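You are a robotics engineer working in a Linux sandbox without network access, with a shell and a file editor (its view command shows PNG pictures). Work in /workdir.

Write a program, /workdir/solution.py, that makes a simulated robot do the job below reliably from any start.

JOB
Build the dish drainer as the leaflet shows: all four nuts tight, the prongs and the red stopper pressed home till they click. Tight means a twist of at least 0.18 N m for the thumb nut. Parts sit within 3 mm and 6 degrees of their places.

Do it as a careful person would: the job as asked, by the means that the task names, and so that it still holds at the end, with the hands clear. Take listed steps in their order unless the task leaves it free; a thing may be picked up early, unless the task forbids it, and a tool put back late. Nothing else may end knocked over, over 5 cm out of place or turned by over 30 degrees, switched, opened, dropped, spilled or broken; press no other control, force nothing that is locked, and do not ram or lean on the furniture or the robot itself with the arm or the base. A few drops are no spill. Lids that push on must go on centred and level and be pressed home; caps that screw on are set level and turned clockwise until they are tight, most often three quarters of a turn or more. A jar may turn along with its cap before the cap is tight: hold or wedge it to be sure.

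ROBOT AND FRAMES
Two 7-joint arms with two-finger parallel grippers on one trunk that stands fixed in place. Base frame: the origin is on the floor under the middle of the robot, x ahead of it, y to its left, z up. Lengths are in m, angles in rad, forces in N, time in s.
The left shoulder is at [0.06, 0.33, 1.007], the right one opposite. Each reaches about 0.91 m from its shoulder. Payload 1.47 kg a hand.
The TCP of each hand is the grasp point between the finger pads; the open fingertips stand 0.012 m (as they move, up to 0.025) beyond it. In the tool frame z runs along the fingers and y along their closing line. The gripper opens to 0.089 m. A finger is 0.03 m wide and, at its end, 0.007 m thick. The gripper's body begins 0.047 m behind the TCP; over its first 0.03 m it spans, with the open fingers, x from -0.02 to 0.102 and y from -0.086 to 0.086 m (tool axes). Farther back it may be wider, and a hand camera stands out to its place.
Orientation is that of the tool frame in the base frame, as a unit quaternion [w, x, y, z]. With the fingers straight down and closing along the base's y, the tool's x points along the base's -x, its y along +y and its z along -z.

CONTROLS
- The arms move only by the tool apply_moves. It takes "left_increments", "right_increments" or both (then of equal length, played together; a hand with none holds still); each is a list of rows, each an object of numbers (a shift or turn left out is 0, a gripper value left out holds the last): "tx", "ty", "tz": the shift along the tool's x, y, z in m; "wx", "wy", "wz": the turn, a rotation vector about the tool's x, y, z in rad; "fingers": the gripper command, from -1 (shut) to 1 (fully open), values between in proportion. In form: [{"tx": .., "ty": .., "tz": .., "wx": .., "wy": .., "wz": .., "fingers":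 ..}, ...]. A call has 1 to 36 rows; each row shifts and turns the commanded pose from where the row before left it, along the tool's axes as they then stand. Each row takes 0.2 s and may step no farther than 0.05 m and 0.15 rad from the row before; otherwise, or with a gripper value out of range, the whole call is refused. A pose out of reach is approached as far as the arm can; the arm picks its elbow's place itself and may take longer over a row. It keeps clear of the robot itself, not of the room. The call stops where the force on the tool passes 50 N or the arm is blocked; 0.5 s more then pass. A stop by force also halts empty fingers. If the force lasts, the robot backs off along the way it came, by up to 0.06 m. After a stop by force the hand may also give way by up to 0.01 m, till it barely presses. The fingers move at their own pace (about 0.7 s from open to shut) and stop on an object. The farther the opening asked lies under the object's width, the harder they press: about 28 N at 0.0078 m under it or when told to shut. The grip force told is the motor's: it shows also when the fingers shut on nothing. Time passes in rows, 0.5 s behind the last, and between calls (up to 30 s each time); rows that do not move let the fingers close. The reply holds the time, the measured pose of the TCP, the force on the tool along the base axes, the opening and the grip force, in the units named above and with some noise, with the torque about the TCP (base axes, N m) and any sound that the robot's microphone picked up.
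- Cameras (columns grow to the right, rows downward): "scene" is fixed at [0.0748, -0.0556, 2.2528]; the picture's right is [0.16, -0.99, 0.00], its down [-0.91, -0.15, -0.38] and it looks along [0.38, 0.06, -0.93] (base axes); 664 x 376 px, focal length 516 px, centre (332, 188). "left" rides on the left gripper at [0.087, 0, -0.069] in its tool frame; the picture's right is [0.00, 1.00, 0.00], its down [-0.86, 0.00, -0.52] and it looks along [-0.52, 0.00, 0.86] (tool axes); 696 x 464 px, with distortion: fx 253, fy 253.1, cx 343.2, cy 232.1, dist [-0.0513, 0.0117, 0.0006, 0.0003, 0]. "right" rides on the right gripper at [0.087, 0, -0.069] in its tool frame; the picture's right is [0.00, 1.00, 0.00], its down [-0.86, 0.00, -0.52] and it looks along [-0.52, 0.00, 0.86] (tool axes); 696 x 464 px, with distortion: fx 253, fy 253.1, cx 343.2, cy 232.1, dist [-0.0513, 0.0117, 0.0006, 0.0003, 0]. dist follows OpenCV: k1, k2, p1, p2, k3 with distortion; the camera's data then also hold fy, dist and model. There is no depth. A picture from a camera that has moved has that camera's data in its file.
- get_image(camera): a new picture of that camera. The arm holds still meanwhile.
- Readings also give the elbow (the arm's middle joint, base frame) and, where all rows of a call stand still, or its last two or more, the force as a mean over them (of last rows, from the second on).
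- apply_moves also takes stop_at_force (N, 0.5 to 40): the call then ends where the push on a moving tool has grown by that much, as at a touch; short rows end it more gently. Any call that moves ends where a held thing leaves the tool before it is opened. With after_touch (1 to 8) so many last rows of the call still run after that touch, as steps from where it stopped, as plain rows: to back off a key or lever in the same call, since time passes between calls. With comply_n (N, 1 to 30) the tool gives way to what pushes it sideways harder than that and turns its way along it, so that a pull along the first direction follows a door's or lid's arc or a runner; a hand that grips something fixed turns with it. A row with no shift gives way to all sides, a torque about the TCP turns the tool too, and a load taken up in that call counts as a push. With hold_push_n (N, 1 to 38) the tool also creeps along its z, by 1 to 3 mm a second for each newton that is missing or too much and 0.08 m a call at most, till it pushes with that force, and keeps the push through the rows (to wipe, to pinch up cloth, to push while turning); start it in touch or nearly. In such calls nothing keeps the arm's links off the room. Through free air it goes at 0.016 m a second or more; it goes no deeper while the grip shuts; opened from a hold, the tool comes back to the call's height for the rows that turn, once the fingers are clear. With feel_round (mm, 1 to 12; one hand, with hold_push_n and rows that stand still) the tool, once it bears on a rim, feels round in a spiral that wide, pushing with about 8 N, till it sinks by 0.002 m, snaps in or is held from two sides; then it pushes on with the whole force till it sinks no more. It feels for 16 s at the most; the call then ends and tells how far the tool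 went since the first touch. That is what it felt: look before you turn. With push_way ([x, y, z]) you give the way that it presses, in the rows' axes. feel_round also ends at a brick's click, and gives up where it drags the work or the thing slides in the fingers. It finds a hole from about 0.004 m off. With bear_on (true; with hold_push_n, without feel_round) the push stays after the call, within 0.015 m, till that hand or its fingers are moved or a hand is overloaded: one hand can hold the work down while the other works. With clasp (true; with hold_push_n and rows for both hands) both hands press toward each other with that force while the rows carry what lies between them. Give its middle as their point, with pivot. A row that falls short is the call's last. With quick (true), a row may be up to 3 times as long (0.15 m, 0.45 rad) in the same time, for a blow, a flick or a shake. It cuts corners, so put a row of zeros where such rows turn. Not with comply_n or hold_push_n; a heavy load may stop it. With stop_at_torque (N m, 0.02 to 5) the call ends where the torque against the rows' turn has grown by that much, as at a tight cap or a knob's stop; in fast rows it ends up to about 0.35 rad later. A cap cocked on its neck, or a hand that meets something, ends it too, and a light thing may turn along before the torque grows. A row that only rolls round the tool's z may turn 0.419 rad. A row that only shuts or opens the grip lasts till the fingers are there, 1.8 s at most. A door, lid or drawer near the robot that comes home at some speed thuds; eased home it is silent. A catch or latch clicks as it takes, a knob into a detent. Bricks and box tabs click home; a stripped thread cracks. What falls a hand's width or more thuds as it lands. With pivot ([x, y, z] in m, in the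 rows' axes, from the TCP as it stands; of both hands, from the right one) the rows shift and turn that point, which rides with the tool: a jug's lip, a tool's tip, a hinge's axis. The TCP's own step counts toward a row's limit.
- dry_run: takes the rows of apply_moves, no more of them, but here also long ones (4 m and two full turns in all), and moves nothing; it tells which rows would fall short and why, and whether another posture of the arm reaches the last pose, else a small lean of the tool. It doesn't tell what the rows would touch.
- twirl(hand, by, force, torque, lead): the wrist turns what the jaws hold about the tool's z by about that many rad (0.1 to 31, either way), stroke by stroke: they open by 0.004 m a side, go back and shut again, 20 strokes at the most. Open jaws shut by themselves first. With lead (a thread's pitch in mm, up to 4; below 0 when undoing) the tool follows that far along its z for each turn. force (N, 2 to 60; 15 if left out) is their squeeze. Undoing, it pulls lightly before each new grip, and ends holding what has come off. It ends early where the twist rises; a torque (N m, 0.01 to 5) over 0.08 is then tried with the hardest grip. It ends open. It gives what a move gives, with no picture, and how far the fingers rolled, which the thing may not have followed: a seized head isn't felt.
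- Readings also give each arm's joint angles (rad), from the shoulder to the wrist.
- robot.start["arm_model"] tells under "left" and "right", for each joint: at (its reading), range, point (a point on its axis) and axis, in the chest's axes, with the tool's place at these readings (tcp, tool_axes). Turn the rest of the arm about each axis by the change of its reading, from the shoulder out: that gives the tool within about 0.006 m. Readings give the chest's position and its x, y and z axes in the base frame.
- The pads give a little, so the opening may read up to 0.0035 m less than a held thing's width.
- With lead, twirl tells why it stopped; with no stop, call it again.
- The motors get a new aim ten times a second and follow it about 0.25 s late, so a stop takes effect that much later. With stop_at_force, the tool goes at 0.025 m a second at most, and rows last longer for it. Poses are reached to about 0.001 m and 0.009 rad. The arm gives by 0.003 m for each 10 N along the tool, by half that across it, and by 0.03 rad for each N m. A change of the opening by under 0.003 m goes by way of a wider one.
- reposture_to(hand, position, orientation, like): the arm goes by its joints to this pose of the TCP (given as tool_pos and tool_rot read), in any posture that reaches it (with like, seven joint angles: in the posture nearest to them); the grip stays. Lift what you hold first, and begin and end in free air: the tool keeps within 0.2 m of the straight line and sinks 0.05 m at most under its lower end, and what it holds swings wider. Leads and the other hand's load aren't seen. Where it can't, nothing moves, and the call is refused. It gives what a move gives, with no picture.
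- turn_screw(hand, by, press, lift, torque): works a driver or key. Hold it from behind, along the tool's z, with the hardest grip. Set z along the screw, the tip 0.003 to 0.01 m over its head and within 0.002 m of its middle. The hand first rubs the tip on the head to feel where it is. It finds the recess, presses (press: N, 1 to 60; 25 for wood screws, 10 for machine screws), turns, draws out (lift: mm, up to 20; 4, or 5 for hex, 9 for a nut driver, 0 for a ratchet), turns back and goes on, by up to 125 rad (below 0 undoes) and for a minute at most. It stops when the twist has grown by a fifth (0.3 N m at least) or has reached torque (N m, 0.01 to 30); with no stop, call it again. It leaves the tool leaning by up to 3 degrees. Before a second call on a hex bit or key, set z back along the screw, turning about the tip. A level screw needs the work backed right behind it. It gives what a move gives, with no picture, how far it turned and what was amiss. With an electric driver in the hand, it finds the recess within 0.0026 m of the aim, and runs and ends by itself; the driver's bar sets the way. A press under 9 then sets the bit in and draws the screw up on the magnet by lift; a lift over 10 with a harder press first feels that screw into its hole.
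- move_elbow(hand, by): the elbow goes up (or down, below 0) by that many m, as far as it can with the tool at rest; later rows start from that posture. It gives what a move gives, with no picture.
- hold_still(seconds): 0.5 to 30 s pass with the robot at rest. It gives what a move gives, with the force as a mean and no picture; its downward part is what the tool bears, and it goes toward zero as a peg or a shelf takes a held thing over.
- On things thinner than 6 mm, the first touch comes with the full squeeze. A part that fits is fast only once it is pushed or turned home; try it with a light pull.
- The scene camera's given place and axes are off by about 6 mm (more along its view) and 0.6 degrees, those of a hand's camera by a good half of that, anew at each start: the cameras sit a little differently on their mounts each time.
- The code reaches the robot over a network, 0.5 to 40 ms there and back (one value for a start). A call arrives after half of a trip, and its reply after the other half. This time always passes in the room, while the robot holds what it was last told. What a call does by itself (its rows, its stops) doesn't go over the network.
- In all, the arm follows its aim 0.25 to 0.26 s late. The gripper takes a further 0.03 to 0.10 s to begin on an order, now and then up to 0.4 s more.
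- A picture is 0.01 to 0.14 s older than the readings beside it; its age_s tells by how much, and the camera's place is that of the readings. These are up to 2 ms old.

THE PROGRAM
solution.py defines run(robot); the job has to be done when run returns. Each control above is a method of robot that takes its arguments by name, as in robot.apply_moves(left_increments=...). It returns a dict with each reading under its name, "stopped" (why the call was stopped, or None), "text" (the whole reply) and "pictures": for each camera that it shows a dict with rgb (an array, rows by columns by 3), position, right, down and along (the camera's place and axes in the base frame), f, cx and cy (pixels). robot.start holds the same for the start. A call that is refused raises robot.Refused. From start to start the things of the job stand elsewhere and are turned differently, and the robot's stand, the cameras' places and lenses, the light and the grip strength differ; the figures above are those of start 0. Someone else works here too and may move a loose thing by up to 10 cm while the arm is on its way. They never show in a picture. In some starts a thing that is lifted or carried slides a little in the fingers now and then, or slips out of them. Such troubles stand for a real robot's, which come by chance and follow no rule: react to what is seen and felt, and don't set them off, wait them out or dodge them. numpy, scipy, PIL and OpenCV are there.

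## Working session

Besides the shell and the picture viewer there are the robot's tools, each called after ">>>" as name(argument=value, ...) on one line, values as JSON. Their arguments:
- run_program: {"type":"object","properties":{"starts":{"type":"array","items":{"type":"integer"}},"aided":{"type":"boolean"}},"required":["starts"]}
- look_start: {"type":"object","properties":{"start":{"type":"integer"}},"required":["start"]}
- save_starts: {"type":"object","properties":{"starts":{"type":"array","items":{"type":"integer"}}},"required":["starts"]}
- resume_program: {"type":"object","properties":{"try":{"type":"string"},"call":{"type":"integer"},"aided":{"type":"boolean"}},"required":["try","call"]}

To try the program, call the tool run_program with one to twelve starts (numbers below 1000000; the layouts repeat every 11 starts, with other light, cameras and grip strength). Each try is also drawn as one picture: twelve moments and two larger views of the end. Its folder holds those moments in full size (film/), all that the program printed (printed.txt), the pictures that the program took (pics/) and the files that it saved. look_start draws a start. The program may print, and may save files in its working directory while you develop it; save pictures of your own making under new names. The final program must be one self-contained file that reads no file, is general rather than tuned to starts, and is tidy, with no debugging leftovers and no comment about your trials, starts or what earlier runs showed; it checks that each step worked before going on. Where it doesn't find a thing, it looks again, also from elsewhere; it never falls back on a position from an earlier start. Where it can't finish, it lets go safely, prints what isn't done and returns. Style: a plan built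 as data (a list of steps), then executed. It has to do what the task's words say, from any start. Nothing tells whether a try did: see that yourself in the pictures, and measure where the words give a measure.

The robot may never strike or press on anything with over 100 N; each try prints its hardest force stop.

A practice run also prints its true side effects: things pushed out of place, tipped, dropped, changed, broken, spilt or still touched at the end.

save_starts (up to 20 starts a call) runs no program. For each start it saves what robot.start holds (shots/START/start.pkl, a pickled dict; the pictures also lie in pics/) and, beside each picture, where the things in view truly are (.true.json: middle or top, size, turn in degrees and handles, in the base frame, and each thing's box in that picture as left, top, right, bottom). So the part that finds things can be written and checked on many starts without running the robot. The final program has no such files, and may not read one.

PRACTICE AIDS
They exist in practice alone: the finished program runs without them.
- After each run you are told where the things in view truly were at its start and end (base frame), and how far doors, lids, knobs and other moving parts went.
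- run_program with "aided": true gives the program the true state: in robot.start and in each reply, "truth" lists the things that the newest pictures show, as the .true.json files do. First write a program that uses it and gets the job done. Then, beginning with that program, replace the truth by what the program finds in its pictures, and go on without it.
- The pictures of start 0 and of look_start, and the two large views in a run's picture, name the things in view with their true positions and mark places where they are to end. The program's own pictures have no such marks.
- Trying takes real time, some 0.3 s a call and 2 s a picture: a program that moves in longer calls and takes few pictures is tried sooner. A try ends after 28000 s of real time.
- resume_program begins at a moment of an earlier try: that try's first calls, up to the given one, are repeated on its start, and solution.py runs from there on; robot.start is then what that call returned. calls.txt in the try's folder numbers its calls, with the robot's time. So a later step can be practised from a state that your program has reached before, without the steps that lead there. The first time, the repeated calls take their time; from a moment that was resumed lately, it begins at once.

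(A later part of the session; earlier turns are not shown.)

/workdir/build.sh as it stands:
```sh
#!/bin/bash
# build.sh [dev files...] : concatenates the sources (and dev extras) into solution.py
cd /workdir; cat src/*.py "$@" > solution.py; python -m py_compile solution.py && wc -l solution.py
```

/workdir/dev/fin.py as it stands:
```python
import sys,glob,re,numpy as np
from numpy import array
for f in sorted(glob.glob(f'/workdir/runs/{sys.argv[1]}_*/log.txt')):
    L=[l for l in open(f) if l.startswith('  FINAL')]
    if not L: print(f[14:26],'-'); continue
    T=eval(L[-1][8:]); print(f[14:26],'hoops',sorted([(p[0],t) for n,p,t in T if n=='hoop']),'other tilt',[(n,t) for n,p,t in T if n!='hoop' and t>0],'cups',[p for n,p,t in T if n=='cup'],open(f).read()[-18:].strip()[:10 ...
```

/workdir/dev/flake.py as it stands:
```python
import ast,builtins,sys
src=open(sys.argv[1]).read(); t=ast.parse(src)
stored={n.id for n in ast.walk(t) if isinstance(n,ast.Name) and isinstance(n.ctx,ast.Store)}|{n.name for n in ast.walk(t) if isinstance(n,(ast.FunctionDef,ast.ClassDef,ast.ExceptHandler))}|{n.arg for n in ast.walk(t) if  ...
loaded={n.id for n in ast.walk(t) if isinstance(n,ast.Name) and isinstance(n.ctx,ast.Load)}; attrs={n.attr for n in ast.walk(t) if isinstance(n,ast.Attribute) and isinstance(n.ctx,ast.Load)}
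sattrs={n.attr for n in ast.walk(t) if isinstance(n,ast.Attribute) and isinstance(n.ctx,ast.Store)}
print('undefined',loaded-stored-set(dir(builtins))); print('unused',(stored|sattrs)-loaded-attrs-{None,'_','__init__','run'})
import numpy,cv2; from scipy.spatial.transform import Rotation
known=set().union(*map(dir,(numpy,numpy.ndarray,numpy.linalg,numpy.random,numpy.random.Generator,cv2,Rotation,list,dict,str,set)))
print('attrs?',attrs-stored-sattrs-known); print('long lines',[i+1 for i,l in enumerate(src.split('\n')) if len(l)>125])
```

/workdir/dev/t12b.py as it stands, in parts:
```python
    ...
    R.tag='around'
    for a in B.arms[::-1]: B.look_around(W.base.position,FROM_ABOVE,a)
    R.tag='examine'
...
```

```bash
cd /workdir; sed -i 's/\[2:-8\]/[2:-2]/; s/B.look_around(W.base.position,FROM_ABOVE,a)/B.out.append("c%d"%len(B.look_around(W.base.position,FROM_ABOVE+FROM_ASIDE,a)))/' dev/t12b.py; ./build.sh; python dev/flake.py solution.py; cd dev; (timeout 560 python t12b.py 176 177 178 179 180 > ../tmp/a.txt 2>&1 &) ; timeout 560 python t12b.py 181 182 183 184 185 186 > ../tmp/b.txt 2>&1; cat ../tmp/a.txt ../tmp/b.txt | cut -c1-420
```

```text
1892 solution.py
undefined set()
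unused set()
attrs? {'reposture_to', 'label', 'Refused', 'arguments', 'apply_moves', 'get_image'}
long lines [364, 783, 789, 931, 1240, 1496]
176 c8 c8 v8 v8 v8 drag rL1/2 rL1 nR1t9 nL0t9 nR1/2t9 nL3/6t9 hR0 hR1 hR1 hR1 hR1 hR1 sR0 gR0 pR0 pL0 pL0 pL0lllllr gap 0.24 examine wrist 0.17 qmax [1.3 0.6 1.5 2.6] j6 0.12 10s
   W -0.68 0.402 [ 300. -374. 1178.] [ 647. -421. 1193.] [ 705. -439. 1086.] [ 680. -454.  939.] [-0.2  0.8  0.1  1.  -0.2  1.6 -0.6]
177 c8 c8 v8 v8 v8 pR0 >55,-33 drag rR3/3 rL0 nL1/2t9 nL3/6t9 nL1t9 nL2/4t9 hR1/1 hR2/1 hR2/1 hR2/1 hR2/1 hR2/1 sR0 gR1/4 pR0 pR0 pL0 pL2/6rrrrrr gap 0.29 examine wrist 0.15 qmax [0.9 0.8 1.6 2.7] j6 0.14 13s
   W -0.776 0.45 [ 274. -412. 1197.] [ 609. -517. 1192.] [ 673. -522. 1086.] [ 660. -495.  940.] [-0.4  0.7  0.1  1.1  0.1  1.5  0.8]
178 c8 c8 v8 v8 v8 rL1 rL1 nL1t9 nL1t9 nL2/3t9 nL2/3t9 hR1 hR1 hR1 hR1 hR1 hR1 sR0 gR0/2 pR2/6 pL0 pL0 pL0llllll gap 0.19 examine wrist 0.14 qmax [1.  0.6 1.3 2.9] j6 0.30 11s
   W -0.63 0.352 [   5. -389. 1294.] [ 277. -213. 1159.] [ 354. -165. 1075.] [ 384. -168.  928.] [ 0.7 -0.4 -0.2  2.6 -0.3  0.8 -1.6]
179 c8 c8 v6 v8 v8 rL1 rL1 nL1t9 nL1t9 nL2t9 nL2t9 hR0 hR1 hR1 hR1 hR1 hR2 sR0 gR0/2 pR0/2 pL0 pL0 pL1/3llllll gap 0.23  wrist 0.12 qmax [1.4 0.8 0.7 2.4] j6 0.30 11s
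   W -0.728 0.3 [  26. -436. 1283.] [ 358. -321. 1287.] [ 428. -291. 1190.] [ 428. -291. 1040.] [ 1.  -0.5 -0.7  2.2 -0.3  1.4 -1.2]
180 c8 c8 v8 v8 v8 gR0 >55,-31 drag rL2/2 rL1 nL0t9 nL2/3t9 nL1t9 nL1t9 hR1/3 hR3 hR2 hR2 hR2 hR2 sR1 gR0/2 pR0 pL0 pL0 pL2/6llllll gap 0.22 hoop wrist 0.16 qmax [0.9 0.5 1.5 2.7] j6 0.13 12s
   W -0.678 0.448 [ 302. -390. 1170.] [ 646. -454. 1139.] [ 720. -450. 1041.] [ 720. -417.  894.] [-0.3  0.8  0.1  1.1  0.1  1.3 -0.2]
181 c8 c8 v8 v8 v8 rL1 rL1/2 nL1t9 nL1/2t9 nL1/-1t9 nL1/2t9 hR1/1 hR1 hR1 hR1 hR1 hR1 sR2 gR0/2 pL0 pL0 pL0 pL1/3llllll gap 0.20 hoop wrist 0.15 qmax [1.  0.6 0.8 2.7] j6 0.35 10s
   W -0.63 0.354 [ 233. -364. 1247.] [ 546. -391. 1090.] [ 620. -388.  991.] [ 620. -356.  845.] [-0.2  0.5  0.1  1.8  0.2  0.9 -0.2]
182 c8 c8 v8 v8 v8 pR0 >51,-33 drag rL2/1 rL1 nL0t9 nL2/3t9 nL1t9 nL1t9 hR0 hR1 hR1 hR1 hR1 hR1 sR5/10 >67,-29 sR0 gR0 pR0 pL0 pL0 pL0l1lllll gap 0.26 examine wrist 0.17 qmax [1.  0.5 0.7 2.7] j6 0.43 13s
   W -0.724 0.402 [ 311. -397. 1152.] [ 654. -471. 1163.] [ 716. -471. 1056.] [ 699. -446.  910.] [-0.3  0.9  0.1  0.9  0.   1.5  0.7]
183 c8 c8 v6 v8 v7 rL1 rL1 nL0t9 nL0t9 nL0t9 nL2/-4t9 hR0 hR1 hR1 hR1 hR1 hR1 pR0/-2 >35,-43 sR8/-4 gR0/2 pR0 pL0 pL0/-2 pL2/-4llllll gap 0.18 examine wrist 0.13 qmax [1.1 0.7 0.7 2.8] j6 0.40 11s
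   W -0.63 0.20600000000000002 [ -39. -398. 1279.] [ 294. -324. 1195.] [ 379. -299. 1109.] [ 396. -288.  961.] [ 0.5 -0.6 -0.3  2.6 -0.2  1.   2. ]
184 c8 c8 v8 v8 v8 rL1 rL1 nL0t9 nL1/2t9 nL0t9 nL2t9 hL1/1 hR2 hR2 hR1 hR1 hR1 sR0 gR0 pR0/2 pL0 pL0 pL0/1llllll gap 0.19 examine wrist 0.15 qmax [1.1 0.6 0.7 2.6] j6 0.32 10s
   W -0.63 0.354 [  -5. -387. 1291.] [ 270. -200. 1179.] [ 355. -140. 1113.] [373. -64. 986.] [ 0.7 -0.5 -0.1  2.6  0.5  0.7 -1.1]
185 c8 c8 v8 v8 v8 gR0 >55,-27 nL0 >55,42 nL0 >61,42 drag rL1 rL1 nL0t9 nL1/1t9 nL0t9 nL0t9 hR1/3 hR3 hR3 hR2 hR2 hR2 sR1/1 gR0/1 pR0 pL0 pL0 pL0llllll gap 0.19 hoop wrist 0.16 qmax [1.  0.6 0.7 2.7] j6 0.36 9s
   W -0.632 0.45 [ 301. -371. 1176.] [ 647. -418. 1139.] [ 722. -412. 1041.] [ 722. -381.  894.] [-0.2  0.8  0.1  1.1  0.2  1.3 -0.2]
186 c8 c8 v8 v8 v8 drag rL1/2 rL9/-2 nL0t9 nL2/3t9 nL2/-3t9 nL2/3t9 hR1/1 hR2/1 hR2 hR1 hR1 hR1 sR5/4 gR0 pR0 pL0 pL0 pL2/6llllll gap 0.24 green cup wrist 0.13 qmax [1.2 0.7 1.5 2.7] j6 0.21 15s
   W -0.678 0.402 [ 196. -373. 1268.] [ 466. -463. 1063.] [ 538. -487.  966.] [ 538. -487.  816.] [-0.3  0.3 -0.   2.1  0.   0.7 -0.1]
```

```bash
cd /workdir; ./build.sh dev/harness.py
```

```text
1983 solution.py
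```

>>> run_program(starts=[195,194,132,199,200,201,202,203,204,207,208], aided=true)

```text
start 195: the program ran to its end; ended at 1351 s after 956 calls; force stops 0; side effects: none; picture: runs/020_start195/film.png
truly, at the start (base frame, m): drainer base middle [0.593, 0.051, 0.764], turned -89.0 degrees; beech rail middle [0.545, 0.3, 0.752], turned 0.0 degrees; beech rail middle [0.545, 0.355, 0.752], turned 0.0 degrees; plate hoop middle [0.62, -0.166, 0.791], turned -90.0 degrees; plate hoop middle [0.62, -0.205, 0.791], turned -90.0 degrees; plate hoop middle [0.62, -0.243, 0.791], turned -90.0 degrees; plate hoop middle [0.62, -0.281, 0.791], turned -90.0 degrees; plate hoop middle [0.62, -0.318, 0.791], turned -90.0 degrees; plate hoop middle [0.62, -0.356, 0.791], turned -90.0 degrees; cutlery cup middle [0.398, 0.049, 0.784], turned -14.0 degrees; cutlery cup middle [0.584, -0.438, 0.784], turned -67.0 degrees; thumb nut middle [0.375, 0.33, 0.748], turned 71.0 degrees; thumb nut middle [0.504, 0.445, 0.752], turned -54.0 degrees; thumb nut middle [0.417, 0.161, 0.748], turned -75.0 degrees; thumb nut middle [0.596, 0.576, 0.748], turned 51.0 degrees; glass prong middle [0.569, 0.485, 0.787], turned -4.0 degrees
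truly, at the end (base frame, m): drainer base middle [0.592, 0.054, 0.764], turned -89.0 degrees; beech rail middle [0.563, 0.09, 0.768], turned -89.0 degrees; beech rail middle [0.673, 0.092, 0.768], turned -89.0 degrees; plate hoop middle [0.618, 0.166, 0.807], turned -88.0 degrees; plate hoop middle [0.62, 0.016, 0.807], turned -88.0 degrees; plate hoop middle [0.619, 0.046, 0.807], turned -88.0 degrees; plate hoop middle [0.619, 0.076, 0.807], turned -88.0 degrees; plate hoop middle [0.618, 0.136, 0.807], turned -88.0 degrees; plate hoop middle [0.618, 0.106, 0.807], turned -88.0 degrees; cutlery cup middle [0.667, -0.072, 0.792], turned -43.0 degrees; cutlery cup middle [0.585, -0.073, 0.792], turned -18.0 degrees; thumb nut middle [0.566, -0.02, 0.784], turned 26.0 degrees; thumb nut middle [0.676, -0.019, 0.784], turned -113.0 degrees; thumb nut middle [0.562, 0.2, 0.784], turned -154.0 degrees; thumb nut middle [0.672, 0.201, 0.784], turned -6.0 degrees; glass prong middle [0.506, 0.093, 0.792], turned -40.0 degrees
#140 rail 2 of 2: load slipped out of fingers
#956 The dish drainer is built.

start 194: the program ran to its end; ended at 1529 s after 1150 calls; force stops 0; side effects: none; picture: runs/020_start194/film.png
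truly, at the start (base frame, m): drainer base middle [0.448, 0.062, 0.764], turned -89.0 degrees; beech rail middle [0.395, 0.3, 0.752], turned 0.0 degrees; beech rail middle [0.395, 0.355, 0.752], turned 0.0 degrees; plate hoop middle [0.47, -0.167, 0.791], turned -90.0 degrees; plate hoop middle [0.47, -0.205, 0.791], turned -90.0 degrees; plate hoop middle [0.47, -0.243, 0.791], turned -90.0 degrees; plate hoop middle [0.47, -0.281, 0.791], turned -90.0 degrees; plate hoop middle [0.47, -0.319, 0.791], turned -90.0 degrees; plate hoop middle [0.47, -0.357, 0.791], turned -90.0 degrees; cutlery cup middle [0.529, -0.443, 0.784], turned 177.0 degrees; cutlery cup middle [0.352, -0.269, 0.788], turned -169.0 degrees; thumb nut middle [0.363, 0.413, 0.752], turned -44.0 degrees; thumb nut middle [0.675, 0.434, 0.748], turned 108.0 degrees; thumb nut middle [0.21, 0.205, 0.748], turned -88.0 degrees; thumb nut middle [0.266, 0.582, 0.748], turned -57.0 degrees; glass prong middle [0.219, 0.353, 0.783], turned -17.0 degrees
truly, at the end (base frame, m): drainer base middle [0.445, 0.063, 0.764], turned -89.0 degrees; beech rail middle [0.417, 0.098, 0.768], turned -89.0 degrees; beech rail middle [0.526, 0.1, 0.768], turned -89.0 degrees; plate hoop middle [0.473, 0.024, 0.807], turned -88.0 degrees; plate hoop middle [0.473, 0.054, 0.807], turned -88.0 degrees; plate hoop middle [0.472, 0.084, 0.807], turned -89.0 degrees; plate hoop middle [0.472, 0.114, 0.807], turned -89.0 degrees; plate hoop middle [0.471, 0.174, 0.807], turned -88.0 degrees; plate hoop middle [0.471, 0.145, 0.807], turned -89.0 degrees; cutlery cup middle [0.52, -0.062, 0.792], turned -135.0 degrees; cutlery cup middle [0.437, -0.063, 0.792], turned -138.0 degrees; thumb nut middle [0.526, 0.21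, 0.784], turned -88.0 degrees; thumb nut middle [0.416, 0.208, 0.784], turned 83.0 degrees; thumb nut middle [0.418, -0.012, 0.784], turned -106.0 degrees; thumb nut middle [0.528, -0.01, 0.784], turned -159.0 degrees; glass prong middle [0.358, 0.182, 0.792], turned -151.0 degrees
#464 nut 3 of 4: nut wouldn't go into its place
#1150 The dish drainer is built.

start 132: the program ran to its end; ended at 1328 s after 921 calls; force stops 0; side effects: none; picture: runs/020_start132/film.png
truly, at the start (base frame, m): drainer base middle [0.584, -0.036, 0.764], turned -177.0 degrees; beech rail middle [0.595, 0.25, 0.752], turned 0.0 degrees; beech rail middle [0.595, 0.305, 0.752], turned 0.0 degrees; plate hoop middle [0.67, -0.217, 0.791], turned -90.0 degrees; plate hoop middle [0.67, -0.254, 0.791], turned -90.0 degrees; plate hoop middle [0.67, -0.292, 0.791], turned -90.0 degrees; plate hoop middle [0.67, -0.33, 0.791], turned -90.0 degrees; plate hoop middle [0.67, -0.368, 0.791], turned -90.0 degrees; plate hoop middle [0.67, -0.406, 0.791], turned -90.0 degrees; cutlery cup middle [0.538, -0.287, 0.788], turned -19.0 degrees; cutlery cup middle [0.69, -0.469, 0.784], turned 4.0 degrees; thumb nut middle [0.575, 0.15, 0.748], turned -174.0 degrees; thumb nut middle [0.884, 0.334, 0.748], turned 58.0 degrees; thumb nut middle [0.513, 0.131, 0.748], turned -117.0 degrees; thumb nut middle [0.453, 0.158, 0.748], turned 57.0 degrees; glass prong middle [0.507, 0.532, 0.783], turned 154.0 degrees
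truly, at the end (base frame, m): drainer base middle [0.536, -0.031, 0.764], turned -176.0 degrees; beech rail middle [0.57, 0.0, 0.768], turned 4.0 degrees; beech rail middle [0.577, -0.11, 0.768], turned 4.0 degrees; plate hoop middle [0.619, -0.052, 0.807], turned 5.0 degrees; plate hoop middle [0.649, -0.05, 0.807], turned 5.0 degrees; plate hoop middle [0.589, -0.054, 0.807], turned 5.0 degrees; plate hoop middle [0.559, -0.056, 0.807], turned 5.0 degrees; plate hoop middle [0.529, -0.058, 0.807], turned 5.0 degrees; plate hoop middle [0.499, -0.06, 0.807], turned 5.0 degrees; cutlery cup middle [0.414, -0.11, 0.792], turned 15.0 degrees; cutlery cup middle [0.408, -0.029, 0.792], turned 64.0 degrees; thumb nut middle [0.468, -0.118, 0.784], turned 145.0 degrees; thumb nut middle [0.461, -0.008, 0.784], turned 45.0 degrees; thumb nut middle [0.68, 0.007, 0.784], turned -83.0 degrees; thumb nut middle [0.688, -0.102, 0.784], turned 44.0 degrees; glass prong middle [0.65, 0.063, 0.792], turned 98.0 degrees
#921 The dish drainer is built.

start 199: the program ran to its end; ended at 1414 s after 967 calls; force stops 0; side effects: none; picture: runs/020_start199/film.png
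truly, at the start (base frame, m): drainer base middle [0.699, -0.097, 0.764], turned -89.0 degrees; beech rail middle [0.645, 0.15, 0.752], turned 0.0 degrees; beech rail middle [0.645, 0.205, 0.752], turned 0.0 degrees; plate hoop middle [0.72, -0.316, 0.791], turned -90.0 degrees; plate hoop middle [0.72, -0.355, 0.791], turned -90.0 degrees; plate hoop middle [0.72, -0.392, 0.791], turned -90.0 degrees; plate hoop middle [0.72, -0.431, 0.791], turned -90.0 degrees; plate hoop middle [0.72, -0.468, 0.791], turned -90.0 degrees; plate hoop middle [0.72, -0.506, 0.791], turned -90.0 degrees; cutlery cup middle [0.783, -0.604, 0.784], turned -87.0 degrees; cutlery cup middle [0.522, -0.481, 0.788], turned 103.0 degrees; thumb nut middle [0.521, 0.283, 0.752], turned -70.0 degrees; thumb nut middle [0.834, 0.335, 0.748], turned -48.0 degrees; thumb nut middle [0.574, 0.268, 0.752], turned -95.0 degrees; thumb nut middle [0.504, 0.397, 0.748], turned 154.0 degrees; glass prong middle [0.486, -0.065, 0.783], turned 179.0 degrees
truly, at the end (base frame, m): drainer base middle [0.622, -0.092, 0.764], turned -87.0 degrees; beech rail middle [0.702, -0.053, 0.768], turned 93.0 degrees; beech rail middle [0.593, -0.057, 0.768], turned -88.0 degrees; plate hoop middle [0.645, 0.02, 0.807], turned -87.0 degrees; plate hoop middle [0.646, -0.01, 0.807], turned -87.0 degrees; plate hoop middle [0.647, -0.04, 0.807], turned -87.0 degrees; plate hoop middle [0.648, -0.069, 0.807], turned -87.0 degrees; plate hoop middle [0.649, -0.099, 0.807], turned -87.0 degrees; plate hoop middle [0.651, -0.13, 0.807], turned -87.0 degrees; cutlery cup middle [0.7, -0.215, 0.792], turned -24.0 degrees; cutlery cup middle [0.618, -0.218, 0.792], turned 136.0 degrees; thumb nut middle [0.588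, 0.053, 0.784], turned -112.0 degrees; thumb nut middle [0.598, -0.167, 0.784], turned -107.0 degrees; thumb nut middle [0.698, 0.058, 0.784], turned -139.0 degrees; thumb nut middle [0.708, -0.162, 0.784], turned 144.0 degrees; glass prong middle [0.538, -0.135, 0.792], turned 166.0 degrees
#281 nut 2 of 4: nut isn't where it was
#967 The dish drainer is built.

start 200: the program ran to its end; ended at 32 s after 40 calls; force stops 0; side effects: none; picture: runs/020_start200/film.png
truly, at the start (base frame, m): drainer base middle [0.535, 0.057, 0.764], turned -93.0 degrees; beech rail middle [0.545, 0.3, 0.752], turned 0.0 degrees; beech rail middle [0.545, 0.355, 0.752], turned 0.0 degrees; plate hoop middle [0.62, -0.166, 0.791], turned -90.0 degrees; plate hoop middle [0.62, -0.205, 0.791], turned -90.0 degrees; plate hoop middle [0.62, -0.243, 0.791], turned -90.0 degrees; plate hoop middle [0.62, -0.281, 0.791], turned -90.0 degrees; plate hoop middle [0.62, -0.318, 0.791], turned -90.0 degrees; plate hoop middle [0.62, -0.356, 0.791], turned -90.0 degrees; cutlery cup middle [0.544, -0.461, 0.784], turned -151.0 degrees; cutlery cup middle [0.854, -0.268, 0.784], turned -172.0 degrees; thumb nut middle [0.467, 0.468, 0.752], turned 51.0 degrees; thumb nut middle [0.738, 0.289, 0.748], turned -149.0 degrees; thumb nut middle [0.804, 0.437, 0.748], turned -145.0 degrees; thumb nut middle [0.518, 0.491, 0.752], turned 72.0 degrees; glass prong middle [0.369, 0.266, 0.783], turned 130.0 degrees
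truly, at the end (base frame, m): drainer base middle [0.535, 0.057, 0.764], turned -93.0 degrees; beech rail middle [0.545, 0.3, 0.752], turned 0.0 degrees; beech rail middle [0.545, 0.355, 0.752], turned 0.0 degrees; plate hoop middle [0.62, -0.166, 0.791], turned -90.0 degrees; plate hoop middle [0.62, -0.205, 0.791], turned -90.0 degrees; plate hoop middle [0.62, -0.243, 0.791], turned -90.0 degrees; plate hoop middle [0.62, -0.281, 0.791], turned -90.0 degrees; plate hoop middle [0.62, -0.318, 0.791], turned -90.0 degrees; plate hoop middle [0.62, -0.356, 0.791], turned -90.0 degrees; cutlery cup middle [0.544, -0.461, 0.784], turned -151.0 degrees; cutlery cup middle [0.854, -0.268, 0.784], turned -172.0 degrees; thumb nut middle [0.467, 0.468, 0.752], turned 51.0 degrees; thumb nut middle [0.738, 0.289, 0.748], turned -149.0 degrees; thumb nut middle [0.804, 0.437, 0.748], turned -145.0 degrees; thumb nut middle [0.518, 0.491, 0.752], turned 72.0 degrees; glass prong middle [0.369, 0.266, 0.783], turned 130.0 degrees
#5 finding parts: left arm fell short: out of reach
#10 finding parts: left arm fell short: out of reach
#15 finding parts: left arm fell short: out of reach
#20 finding parts: left arm fell short: out of reach
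#25 finding parts: left arm fell short: out of reach
#30 finding parts: left arm fell short: out of reach
#35 finding parts: left arm fell short: out of reach
#40 finding parts: left arm fell short: out of reach
#40 Not done: finding parts, bringing base within reach, rail 1

start 201: the program ran to its end; ended at 1324 s after 934 calls; force stops 0; side effects: none; picture: runs/020_start201/film.png
truly, at the start (base frame, m): drainer base middle [0.484, -0.002, 0.764], turned 6.0 degrees; beech rail middle [0.495, 0.2, 0.752], turned 0.0 degrees; beech rail middle [0.495, 0.255, 0.752], turned 0.0 degrees; plate hoop middle [0.59, -0.26, 0.791], turned -93.0 degrees; plate hoop middle [0.588, -0.298, 0.791], turned -93.0 degrees; plate hoop middle [0.586, -0.336, 0.791], turned -93.0 degrees; plate hoop middle [0.585, -0.374, 0.791], turned -93.0 degrees; plate hoop middle [0.583, -0.412, 0.791], turned -93.0 degrees; plate hoop middle [0.581, -0.45, 0.791], turned -93.0 degrees; cutlery cup middle [0.475, -0.344, 0.788], turned 178.0 degrees; cutlery cup middle [0.548, -0.562, 0.784], turned 170.0 degrees; thumb nut middle [0.525, 0.473, 0.748], turned 13.0 degrees; thumb nut middle [0.663, 0.397, 0.748], turned 151.0 degrees; thumb nut middle [0.367, 0.312, 0.752], turned 84.0 degrees; thumb nut middle [0.501, 0.385, 0.752], turned -142.0 degrees; glass prong middle [0.628, 0.3, 0.787], turned 91.0 degrees
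truly, at the end (base frame, m): drainer base middle [0.483, 0.001, 0.764], turned 6.0 degrees; beech rail middle [0.45, -0.031, 0.768], turned 6.0 degrees; beech rail middle [0.439, 0.078, 0.768], turned 6.0 degrees; plate hoop middle [0.37, 0.016, 0.807], turned 7.0 degrees; plate hoop middle [0.429, 0.023, 0.807], turned 7.0 degrees; plate hoop middle [0.4, 0.019, 0.807], turned 7.0 degrees; plate hoop middle [0.459, 0.025, 0.807], turned 7.0 degrees; plate hoop middle [0.49, 0.028, 0.807], turned 7.0 degrees; plate hoop middle [0.519, 0.032, 0.807], turned 7.0 degrees; cutlery cup middle [0.603, 0.086, 0.792], turned -148.0 degrees; cutlery cup middle [0.611, 0.005, 0.792], turned -109.0 degrees; thumb nut middle [0.33, 0.067, 0.784], turned -40.0 degrees; thumb nut middle [0.56, -0.019, 0.784], turned 102.0 degrees; thumb nut middle [0.548, 0.09, 0.784], turned 40.0 degrees; thumb nut middle [0.341, -0.042, 0.784], turned -127.0 degrees; glass prong middle [0.532, -0.08, 0.792], turned 52.0 degrees
#934 The dish drainer is built.

start 202: the program ran to its end; ended at 1315 s after 905 calls; force stops 0; side effects: none; picture: runs/020_start202/film.png
truly, at the start (base frame, m): drainer base middle [0.682, 0.021, 0.764], turned -90.0 degrees; beech rail middle [0.645, 0.25, 0.752], turned 0.0 degrees; beech rail middle [0.645, 0.305, 0.752], turned 0.0 degrees; plate hoop middle [0.72, -0.216, 0.791], turned -90.0 degrees; plate hoop middle [0.72, -0.255, 0.791], turned -90.0 degrees; plate hoop middle [0.72, -0.292, 0.791], turned -90.0 degrees; plate hoop middle [0.72, -0.331, 0.791], turned -90.0 degrees; plate hoop middle [0.72, -0.368, 0.791], turned -90.0 degrees; plate hoop middle [0.72, -0.406, 0.791], turned -90.0 degrees; cutlery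 cup middle [0.504, -0.111, 0.784], turned -4.0 degrees; cutlery cup middle [0.612, -0.27, 0.788], turned 148.0 degrees; thumb nut middle [0.673, 0.433, 0.752], turned -29.0 degrees; thumb nut middle [0.469, 0.266, 0.748], turned 145.0 degrees; thumb nut middle [0.56, 0.375, 0.752], turned -53.0 degrees; thumb nut middle [0.655, 0.378, 0.752], turned 90.0 degrees; glass prong middle [0.462, 0.383, 0.783], turned -117.0 degrees
truly, at the end (base frame, m): drainer base middle [0.619, 0.024, 0.764], turned -90.0 degrees; beech rail middle [0.591, 0.06, 0.768], turned -90.0 degrees; beech rail middle [0.701, 0.06, 0.768], turned -90.0 degrees; plate hoop middle [0.646, 0.045, 0.807], turned -90.0 degrees; plate hoop middle [0.646, 0.075, 0.807], turned -90.0 degrees; plate hoop middle [0.647, 0.135, 0.807], turned -90.0 degrees; plate hoop middle [0.647, 0.105, 0.807], turned -90.0 degrees; plate hoop middle [0.646, 0.015, 0.807], turned -90.0 degrees; plate hoop middle [0.646, -0.015, 0.807], turned -90.0 degrees; cutlery cup middle [0.692, -0.103, 0.792], turned -16.0 degrees; cutlery cup middle [0.61, -0.103, 0.792], turned 178.0 degrees; thumb nut middle [0.591, -0.05, 0.784], turned -9.0 degrees; thumb nut middle [0.591, 0.17, 0.784], turned 115.0 degrees; thumb nut middle [0.701, 0.17, 0.784], turned -84.0 degrees; thumb nut middle [0.701, -0.05, 0.784], turned 16.0 degrees; glass prong middle [0.533, 0.064, 0.792], turned -147.0 degrees
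#905 The dish drainer is built.

start 203: the program ran to its end; ended at 1465 s after 1053 calls; force stops 0; side effects: none; picture: runs/020_start203/film.png
truly, at the start (base frame, m): drainer base middle [0.562, 0.059, 0.764], turned -87.0 degrees; beech rail middle [0.545, 0.3, 0.752], turned 0.0 degrees; beech rail middle [0.545, 0.355, 0.752], turned 0.0 degrees; plate hoop middle [0.62, -0.166, 0.791], turned -90.0 degrees; plate hoop middle [0.62, -0.205, 0.791], turned -90.0 degrees; plate hoop middle [0.62, -0.243, 0.791], turned -90.0 degrees; plate hoop middle [0.62, -0.281, 0.791], turned -90.0 degrees; plate hoop middle [0.62, -0.318, 0.791], turned -90.0 degrees; plate hoop middle [0.62, -0.356, 0.791], turned -90.0 degrees; cutlery cup middle [0.589, -0.459, 0.784], turned 168.0 degrees; cutlery cup middle [0.388, 0.136, 0.784], turned 90.0 degrees; thumb nut middle [0.527, 0.591, 0.748], turned 121.0 degrees; thumb nut middle [0.769, 0.349, 0.748], turned 48.0 degrees; thumb nut middle [0.629, 0.454, 0.752], turned -36.0 degrees; thumb nut middle [0.664, 0.403, 0.752], turned 151.0 degrees; glass prong middle [0.474, 0.586, 0.783], turned 65.0 degrees
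truly, at the end (base frame, m): drainer base middle [0.558, 0.062, 0.764], turned -88.0 degrees; beech rail middle [0.529, 0.098, 0.768], turned -88.0 degrees; beech rail middle [0.639, 0.101, 0.768], turned -88.0 degrees; plate hoop middle [0.587, 0.025, 0.807], turned -87.0 degrees; plate hoop middle [0.586, 0.055, 0.807], turned -87.0 degrees; plate hoop middle [0.584, 0.084, 0.807], turned -87.0 degrees; plate hoop middle [0.584, 0.114, 0.807], turned -87.0 degrees; plate hoop middle [0.583, 0.174, 0.807], turned -87.0 degrees; plate hoop middle [0.583, 0.144, 0.807], turned -87.0 degrees; cutlery cup middle [0.635, -0.062, 0.792], turned -115.0 degrees; cutlery cup middle [0.553, -0.064, 0.792], turned 77.0 degrees; thumb nut middle [0.526, 0.207, 0.784], turned 61.0 degrees; thumb nut middle [0.532, -0.012, 0.784], turned -35.0 degrees; thumb nut middle [0.636, 0.211, 0.784], turned -96.0 degrees; thumb nut middle [0.642, -0.009, 0.784], turned 20.0 degrees; glass prong middle [0.473, 0.02, 0.792], turned -9.0 degrees
#184 rail 2 of 2: rail wouldn't go into its place
#329 nut 2 of 4: nut isn't where it was
#1053 The dish drainer is built.

start 204: the program ran to its end; ended at 1411 s after 977 calls; force stops 0; side effects: none; picture: runs/020_start204/film.png
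truly, at the start (base frame, m): drainer base middle [0.635, -0.038, 0.764], turned -87.0 degrees; beech rail middle [0.595, 0.2, 0.752], turned 0.0 degrees; beech rail middle [0.595, 0.255, 0.752], turned 0.0 degrees; plate hoop middle [0.67, -0.266, 0.791], turned -90.0 degrees; plate hoop middle [0.67, -0.304, 0.791], turned -90.0 degrees; plate hoop middle [0.67, -0.343, 0.791], turned -90.0 degrees; plate hoop middle [0.67, -0.381, 0.791], turned -90.0 degrees; plate hoop middle [0.67, -0.418, 0.791], turned -90.0 degrees; plate hoop middle [0.67, -0.456, 0.791], turned -90.0 degrees; cutlery cup middle [0.554, -0.279, 0.788], turned 8.0 degrees; cutlery cup middle [0.447, -0.128, 0.784], turned 4.0 degrees; thumb nut middle [0.64, 0.463, 0.748], turned 127.0 degrees; thumb nut middle [0.478, 0.337, 0.752], turned 110.0 degrees; thumb nut middle [0.808, 0.345, 0.748], turned 177.0 degrees; thumb nut middle [0.491, 0.388, 0.752], turned 115.0 degrees; glass prong middle [0.628, 0.321, 0.787], turned -178.0 degrees
truly, at the end (base frame, m): drainer base middle [0.597, -0.032, 0.764], turned -87.0 degrees; beech rail middle [0.568, 0.002, 0.768], turned -87.0 degrees; beech rail middle [0.677, 0.008, 0.768], turned -88.0 degrees; plate hoop middle [0.62, 0.05, 0.807], turned -86.0 degrees; plate hoop middle [0.619, 0.08, 0.807], turned -86.0 degrees; plate hoop middle [0.622, 0.02, 0.807], turned -86.0 degrees; plate hoop middle [0.623, -0.009, 0.807], turned -87.0 degrees; plate hoop middle [0.625, -0.04, 0.807], turned -86.0 degrees; plate hoop middle [0.626, -0.069, 0.807], turned -86.0 degrees; cutlery cup middle [0.675, -0.156, 0.792], turned 2.0 degrees; cutlery cup middle [0.593, -0.16, 0.792], turned 6.0 degrees; thumb nut middle [0.672, 0.117, 0.784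], turned 85.0 degrees; thumb nut middle [0.572, -0.107, 0.784], turned 54.0 degrees; thumb nut middle [0.682, -0.102, 0.784], turned 120.0 degrees; thumb nut middle [0.563, 0.112, 0.784], turned -22.0 degrees; glass prong middle [0.513, -0.076, 0.792], turned 140.0 degrees
#977 The dish drainer is built.

start 207: the program ran to its end; ended at 1734 s after 1223 calls; force stops 0; side effects: none; picture: runs/020_start207/film.png
truly, at the start (base frame, m): drainer base middle [0.678, 0.055, 0.764], turned -87.0 degrees; beech rail middle [0.645, 0.3, 0.752], turned 0.0 degrees; beech rail middle [0.645, 0.355, 0.752], turned 0.0 degrees; plate hoop middle [0.724, -0.181, 0.791], turned -91.0 degrees; plate hoop middle [0.723, -0.219, 0.791], turned -91.0 degrees; plate hoop middle [0.723, -0.257, 0.791], turned -91.0 degrees; plate hoop middle [0.723, -0.295, 0.791], turned -91.0 degrees; plate hoop middle [0.722, -0.333, 0.791], turned -91.0 degrees; plate hoop middle [0.722, -0.371, 0.791], turned -91.0 degrees; cutlery cup middle [0.491, -0.004, 0.784], turned 14.0 degrees; cutlery cup middle [0.605, -0.222, 0.788], turned -50.0 degrees; thumb nut middle [0.497, 0.114, 0.748], turned -5.0 degrees; thumb nut middle [0.501, 0.215, 0.748], turned 97.0 degrees; thumb nut middle [0.459, 0.421, 0.748], turned -38.0 degrees; thumb nut middle [0.675, 0.438, 0.752], turned -81.0 degrees; glass prong middle [0.517, 0.569, 0.783], turned -74.0 degrees
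truly, at the end (base frame, m): drainer base middle [0.599, 0.057, 0.764], turned -86.0 degrees; beech rail middle [0.569, 0.09, 0.768], turned -86.0 degrees; beech rail middle [0.678, 0.099, 0.768], turned -86.0 degrees; plate hoop middle [0.629, 0.02, 0.807], turned -85.0 degrees; plate hoop middle [0.627, 0.05, 0.807], turned -85.0 degrees; plate hoop middle [0.625, 0.08, 0.807], turned -85.0 degrees; plate hoop middle [0.618, 0.17, 0.807], turned -85.0 degrees; plate hoop middle [0.62, 0.14, 0.807], turned -85.0 degrees; plate hoop middle [0.623, 0.11, 0.807], turned -85.0 degrees; cutlery cup middle [0.681, -0.064, 0.792], turned 3.0 degrees; cutlery cup middle [0.599, -0.07, 0.792], turned -45.0 degrees; thumb nut middle [0.577, -0.019, 0.784], turned -38.0 degrees; thumb nut middle [0.67, 0.208, 0.784], turned 86.0 degrees; thumb nut middle [0.56, 0.2, 0.784], turned -63.0 degrees; thumb nut middle [0.686, -0.011, 0.784], turned -138.0 degrees; glass prong middle [0.516, 0.01, 0.792], turned -144.0 degrees
#135 bringing base within reach: nut isn't where it was
#943 stopper 1 of 1: stopper wouldn't go into its place
#1223 The dish drainer is built.

start 208: the program ran to its end; ended at 1293 s after 889 calls; force stops 0; side effects: none; picture: runs/020_start208/film.png
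truly, at the start (base frame, m): drainer base middle [0.647, 0.001, 0.764], turned -89.0 degrees; beech rail middle [0.583, 0.298, 0.752], turned -176.0 degrees; beech rail middle [0.415, 0.308, 0.748], turned 93.0 degrees; plate hoop middle [0.67, -0.217, 0.791], turned -90.0 degrees; plate hoop middle [0.67, -0.255, 0.791], turned -90.0 degrees; plate hoop middle [0.67, -0.293, 0.791], turned -90.0 degrees; plate hoop middle [0.67, -0.331, 0.791], turned -90.0 degrees; plate hoop middle [0.67, -0.369, 0.791], turned -90.0 degrees; plate hoop middle [0.67, -0.407, 0.791], turned -90.0 degrees; cutlery cup middle [0.538, -0.488, 0.784], turned 143.0 degrees; cutlery cup middle [0.442, -0.021, 0.784], turned -18.0 degrees; thumb nut middle [0.679, 0.376, 0.752], turned 65.0 degrees; thumb nut middle [0.471, 0.245, 0.752], turned 149.0 degrees; thumb nut middle [0.626, 0.511, 0.748], turned -16.0 degrees; thumb nut middle [0.678, 0.427, 0.752], turned -60.0 degrees; glass prong middle [0.84, 0.324, 0.783], turned 119.0 degrees
truly, at the end (base frame, m): drainer base middle [0.616, 0.004, 0.764], turned -88.0 degrees; beech rail middle [0.697, 0.042, 0.768], turned 92.0 degrees; beech rail middle [0.587, 0.039, 0.768], turned 92.0 degrees; plate hoop middle [0.643, 0.025, 0.807], turned -88.0 degrees; plate hoop middle [0.642, 0.055, 0.807], turned -88.0 degrees; plate hoop middle [0.64, 0.115, 0.807], turned -88.0 degrees; plate hoop middle [0.64, 0.085, 0.807], turned -88.0 degrees; plate hoop middle [0.644, -0.005, 0.807], turned -88.0 degrees; plate hoop middle [0.645, -0.035, 0.807], turned -88.0 degrees; cutlery cup middle [0.692, -0.121, 0.792], turned 175.0 degrees; cutlery cup middle [0.611, -0.124, 0.792], turned -46.0 degrees; thumb nut middle [0.7, -0.068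, 0.784], turned -41.0 degrees; thumb nut middle [0.59, -0.071, 0.784], turned -43.0 degrees; thumb nut middle [0.693, 0.152, 0.784], turned -95.0 degrees; thumb nut middle [0.584, 0.149, 0.784], turned -28.0 degrees; glass prong middle [0.526, 0.121, 0.792], turned 136.0 degrees
#889 The dish drainer is built.
```

```bash
cd /workdir; python dev/fin.py 020; head -30 runs/020_start200/log.txt | cut -c1-250; head -12 runs/020_start200/calls.txt | cut -c1-600; grep -l "leant on" runs/020_*/* 2>/dev/null
```

```text
020_start132 hoops [(-111, 0), (-81, 0), (-51, 0), (-21, 0), (9, 0), (39, 0)] other tilt [] cups [[127, 71, 52], [128, -11, 52]] 476.469228
020_start194 hoops [(-111, 0), (-82, 1), (-51, 1), (-21, 1), (9, 0), (39, 1)] other tilt [] cups [[125, 73, 52], [126, -10, 52]] 991.670816
020_start195 hoops [(-110, 1), (-80, 1), (-50, 0), (-20, 0), (10, 1), (40, 1)] other tilt [] cups [[129, 73, 52], [128, -9, 52]] 614.081848
020_start199 hoops [(-110, 0), (-80, 0), (-50, 0), (-21, 1), (9, 1), (40, 0)] other tilt [] cups [[127, 72, 52], [126, -10, 52]] 3456.58534
020_start200 -
020_start201 hoops [(-111, 1), (-81, 1), (-52, 0), (-22, 0), (9, 1), (39, 0)] other tilt [] cups [[128, 72, 52], [127, -9, 52]] 3449.25975
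020_start202 hoops [(-111, 0), (-81, 0), (-51, 0), (-21, 1), (9, 0), (39, 0)] other tilt [] cups [[127, 73, 52], [127, -9, 52]] 204.215852
020_start203 hoops [(-111, 1), (-81, 1), (-51, 1), (-21, 1), (8, 0), (38, 0)] other tilt [] cups [[127, 73, 52], [126, -9, 52]] 844.788010
020_start204 hoops [(-111, 0), (-81, 0), (-51, 0), (-22, 1), (9, 0), (38, 1)] other tilt [] cups [[127, 72, 52], [128, -10, 52]] 631.702799
020_start207 hoops [(-112, 1), (-82, 0), (-52, 0), (-21, 0), (9, 0), (39, 0)] other tilt [] cups [[126, 73, 52], [126, -10, 52]] 4176.79216
020_start208 hoops [(-111, 0), (-81, 0), (-51, 1), (-21, 0), (9, 1), (39, 0)] other tilt [] cups [[126, 72, 52], [127, -9, 52]] 222.973179
> recover
   #1 l apply 4 t 1.4 [ 541.8  282.9 1039.8] F [0.6, 0.8, -0.9] Tz 0.01 w 88.5 0.1 j [ 1.9 -1.4 -0.7 -2.7]   
   #2 l apply 23 t 3.3 [ 514.7  309.2 1038.9] F [-0.2, -0.1, -0.2] Tz -0.01 w 88.5 0.0 j [ 2.4 -0.6 -1.5 -3.1]   {'left hand out of reach, approached as far as the arm can': 'row 7 (row 7: joint 7 at its end (1 is at the shoulder); short by 0.007 m a
   #3 l apply 17 t 4.0 [ 514.6  309.4 1039. ] F [-0.2, -0.6, -0.9] Tz 0.0 w 88.5 0.0 j [ 2.4 -0.6 -1.5 -3.1]   {'left hand out of reach, approached as far as the arm can': 'row 1 (row 1: joint 7 at its end (1 is at the shoulder); short by 0.007 m and
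   #4 l apply 17 t 4.7 [ 514.6  309.3 1039.1] F [0.0, 0.3, -0.2] Tz 0.02 w 88.5 0.2 j [ 2.4 -0.6 -1.5 -3.1]   {'left hand out of reach, approached as far as the arm can': 'row 1 (row 1: joint 7 at its end (1 is at the shoulder); short by 0.007 m and 
   #5 l apply 17 t 5.4 [ 514.6  309.3 1039. ] F [0.2, -0.6, 0.7] Tz -0.01 w 88.5 0.0 j [ 2.4 -0.6 -1.5 -3.1]   {'left hand out of reach, approached as far as the arm can': 'row 1 (row 1: joint 7 at its end (1 is at the shoulder); short by 0.007 m and
PRINT #5 Trouble in finding the parts: the left arm fell short: out of reach
> recover
   #6 l apply 2 t 6.3 [ 511.6  283.2 1040.4] F [-0.4, -0.3, 0.0] Tz 0.0 w 88.5 0.0 j [ 2.5 -0.6 -1.5 -3.1]   
   #7 l apply 17 t 7.1 [ 511.4  284.2 1039.6] F [0.3, -0.3, -0.4] Tz 0.03 w 88.5 0.2 j [ 2.5 -0.6 -1.5 -3.1]   {'left hand out of reach, approached as far as the arm can': 'row 1 (row 1: joint 7 at its end (1 is at the shoulder); short by 0.007 m and
   #8 l apply 17 t 7.8 [ 511.4  284.1 1039.7] F [0.5, 0.1, -0.5] Tz -0.03 w 88.5 0.0 j [ 2.5 -0.6 -1.5 -3.1]   {'left hand out of reach, approached as far as the arm can': 'row 1 (row 1: joint 7 at its end (1 is at the shoulder); short by 0.008 m and
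   #9 l apply 17 t 8.5 [ 511.3  284.1 1039.7] F [0.1, 0.1, -0.4] Tz -0.02 w 88.5 0.0 j [ 2.5 -0.6 -1.5 -3.1]   {'left hand out of reach, approached as far as the arm can': 'row 1 (row 1: joint 7 at its end (1 is at the shoulder); short by 0.008 m and
   #10 l apply 17 t 9.2 [ 511.3  284.1 1039.7] F [-0.5, -0.3, 0.1] Tz -0.01 w 88.5 0.0 j [ 2.5 -0.6 -1.5 -3.1]   {'left hand out of reach, approached as far as the arm can': 'row 1 (row 1: joint 7 at its end (1 is at the shoulder); short by 0.008 m a
PRINT #10 Trouble in finding the parts: the left arm fell short: out of reach
> recover
   #11 l apply 2 t 10.1 [ 510.2  283.7 1039.4] F [0.5, -0.3, -0.3] Tz 0.0 w 88.5 0.1 j [ 2.5 -0.6 -1.5 -3.1]   
   #12 l apply 17 t 10.8 [ 510.2  283.7 1039.4] F [-0.3, -0.3, 1.3] Tz 0.03 w 88.5 0.1 j [ 2.5 -0.6 -1.5 -3.1]   {'left hand out of reach, approached as far as the arm can': 'row 1 (row 1: joint 7 at its end (1 is at the shoulder); short by 0.008 m a
   #13 l apply 17 t 11.6 [ 510.2  283.7 1039.5] F [0.0, -0.4, -0.6] Tz 0.03 w 88.5 0.1 j [ 2.5 -0.6 -1.5 -3.1]   {'left hand out of reach, approached as far as the arm can': 'row 1 (row 1: joint 7 at its end (1 is at the shoulder); short by 0.008 m a
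   #14 l apply 17 t 12.3 [ 510.2  283.7 1039.5] F [0.0, 0.8, 0.7] Tz 0.01 w 88.5 0.2 j [ 2.5 -0.6 -1.5 -3.1]   {'left hand out of reach, approached as far as the arm can': 'row 1 (row 1: joint 7 at its end (1 is at the shoulder); short by 0.008 m and
   #15 l apply 17 t 13.0 [ 510.2  283.7 1039.5] F [0.6, 0.8, 0.2] Tz 0.02 w 88.5 0.1 j [ 2.5 -0.6 -1.5 -3.1]   {'left hand out of reach, approached as far as the arm can': 'row 1 (row 1: joint 7 at its end (1 is at the shoulder); short by 0.008 m and
PRINT #15 Trouble in finding the parts: the left arm fell short: out of reach
> recover
   #16 l apply 2 t 13.9 [ 510.2  283.7 1039.5] F [0.2, -0.9, 0.7] Tz 0.02 w 88.5 0.1 j [ 2.5 -0.6 -1.5 -3.1]   
   #17 l apply 17 t 14.6 [ 510.2  283.7 1039.5] F [0.0, -0.2, 0.1] Tz 0.0 w 88.5 0.0 j [ 2.5 -0.6 -1.5 -3.1]   {'left hand out of reach, approached as far as the arm can': 'row 1 (row 1: joint 7 at its end (1 is at the shoulder); short by 0.008 m and
   #18 l apply 17 t 15.4 [ 510.2  283.7 1039.5] F [0.0, 0.5, -0.3] Tz 0.01 w 88.5 0.0 j [ 2.5 -0.6 -1.5 -3.1]   {'left hand out of reach, approached as far as the arm can': 'row 1 (row 1: joint 7 at its end (1 is at the shoulder); short by 0.008 m an
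   #19 l apply 17 t 16.1 [ 510.2  283.7 1039.5] F [0.1, 0.4, 0.2] Tz -0.02 w 88.5 0.2 j [ 2.5 -0.6 -1.5 -3.1]   {'left hand out of reach, approached as far as the arm can': 'row 1 (row 1: joint 7 at its end (1 is at the shoulder); short by 0.008 m an
   #20 l apply 17 t 16.8 [ 510.2  283.7 1039.5] F [-0.7, 0.3, 0.6] Tz -0.01 w 88.5 0.0 j [ 2.5 -0.6 -1.5 -3.1]   {'left hand out of reach, approached as far as the arm can': 'row 1 (row 1: joint 7 at its end (1 is at the shoulder); short by 0.008 m a
PRINT #20 Trouble in finding the parts: the left arm fell short: out of reach
> recover
   #21 l apply 2 t 17.7 [ 510.9  282.6 1040.6] F [0.2, 0.3, 0.0] Tz 0.04 w 88.5 0.1 j [ 2.5 -0.6 -1.5 -3.1]   
1 1.4 s apply_moves
2 3.3 s apply_moves
3 4.0 s apply_moves
4 4.7 s apply_moves
5 5.4 s apply_moves
6 6.3 s apply_moves
7 7.1 s apply_moves
8 7.8 s apply_moves
9 8.5 s apply_moves
10 9.2 s apply_moves
11 10.1 s apply_moves
12 10.8 s apply_moves
```

>>> save_starts(starts=[200])

```text
shots/200: start.pkl, pics/000_scene.true.json, pics/000_right.true.json, pics/000_left.true.json
```

>>> save_starts(starts=[20,21,22,23,24,25,26,27,28,30,31,32,33,34,35,36,37,38,39,41])

```text
shots/20: start.pkl, pics/000_scene.true.json, pics/000_right.true.json, pics/000_left.true.json
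shots/21: start.pkl, pics/000_scene.true.json, pics/000_right.true.json, pics/000_left.true.json
shots/22: start.pkl, pics/000_scene.true.json, pics/000_right.true.json, pics/000_left.true.json
shots/23: start.pkl, pics/000_scene.true.json, pics/000_right.true.json, pics/000_left.true.json
shots/24: start.pkl, pics/000_scene.true.json, pics/000_right.true.json, pics/000_left.true.json
shots/25: start.pkl, pics/000_scene.true.json, pics/000_right.true.json, pics/000_left.true.json
shots/26: start.pkl, pics/000_scene.true.json, pics/000_right.true.json, pics/000_left.true.json
shots/27: start.pkl, pics/000_scene.true.json, pics/000_right.true.json, pics/000_left.true.json
shots/28: start.pkl, pics/000_scene.true.json, pics/000_right.true.json, pics/000_left.true.json
shots/30: start.pkl, pics/000_scene.true.json, pics/000_right.true.json, pics/000_left.true.json
shots/31: start.pkl, pics/000_scene.true.json, pics/000_right.true.json, pics/000_left.true.json
shots/32: start.pkl, pics/000_scene.true.json, pics/000_right.true.json, pics/000_left.true.json
shots/33: start.pkl, pics/000_scene.true.json, pics/000_right.true.json, pics/000_left.true.json
shots/34: start.pkl, pics/000_scene.true.json, pics/000_right.true.json, pics/000_left.true.json
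shots/35: start.pkl, pics/000_scene.true.json, pics/000_right.true.json, pics/000_left.true.json
shots/36: start.pkl, pics/000_scene.true.json, pics/000_right.true.json, pics/000_left.true.json
shots/37: start.pkl, pics/000_scene.true.json, pics/000_right.true.json, pics/000_left.true.json
shots/38: start.pkl, pics/000_scene.true.json, pics/000_right.true.json, pics/000_left.true.json
shots/39: start.pkl, pics/000_scene.true.json, pics/000_right.true.json, pics/000_left.true.json
shots/41: start.pkl, pics/000_scene.true.json, pics/000_right.true.json, pics/000_left.true.json
```

>>> save_starts(starts=[42,43,44,45,46,47,48,49,50,51,52,53,54,55,56,57,58,59,60,61])

```text
shots/42: start.pkl, pics/000_scene.true.json, pics/000_right.true.json, pics/000_left.true.json
shots/43: start.pkl, pics/000_scene.true.json, pics/000_right.true.json, pics/000_left.true.json
shots/44: start.pkl, pics/000_scene.true.json, pics/000_right.true.json, pics/000_left.true.json
shots/45: start.pkl, pics/000_scene.true.json, pics/000_right.true.json, pics/000_left.true.json
shots/46: start.pkl, pics/000_scene.true.json, pics/000_right.true.json, pics/000_left.true.json
shots/47: start.pkl, pics/000_scene.true.json, pics/000_right.true.json, pics/000_left.true.json
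shots/48: start.pkl, pics/000_scene.true.json, pics/000_right.true.json, pics/000_left.true.json
shots/49: start.pkl, pics/000_scene.true.json, pics/000_right.true.json, pics/000_left.true.json
shots/50: start.pkl, pics/000_scene.true.json, pics/000_right.true.json, pics/000_left.true.json
shots/51: start.pkl, pics/000_scene.true.json, pics/000_right.true.json, pics/000_left.true.json
shots/52: start.pkl, pics/000_scene.true.json, pics/000_right.true.json, pics/000_left.true.json
shots/53: start.pkl, pics/000_scene.true.json, pics/000_right.true.json, pics/000_left.true.json
shots/54: start.pkl, pics/000_scene.true.json, pics/000_right.true.json, pics/000_left.true.json
shots/55: start.pkl, pics/000_scene.true.json, pics/000_right.true.json, pics/000_left.true.json
shots/56: start.pkl, pics/000_scene.true.json, pics/000_right.true.json, pics/000_left.true.json
shots/57: start.pkl, pics/000_scene.true.json, pics/000_right.true.json, pics/000_left.true.json
shots/58: start.pkl, pics/000_scene.true.json, pics/000_right.true.json, pics/000_left.true.json
shots/59: start.pkl, pics/000_scene.true.json, pics/000_right.true.json, pics/000_left.true.json
shots/60: start.pkl, pics/000_scene.true.json, pics/000_right.true.json, pics/000_left.true.json
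shots/61: start.pkl, pics/000_scene.true.json, pics/000_right.true.json, pics/000_left.true.json
```

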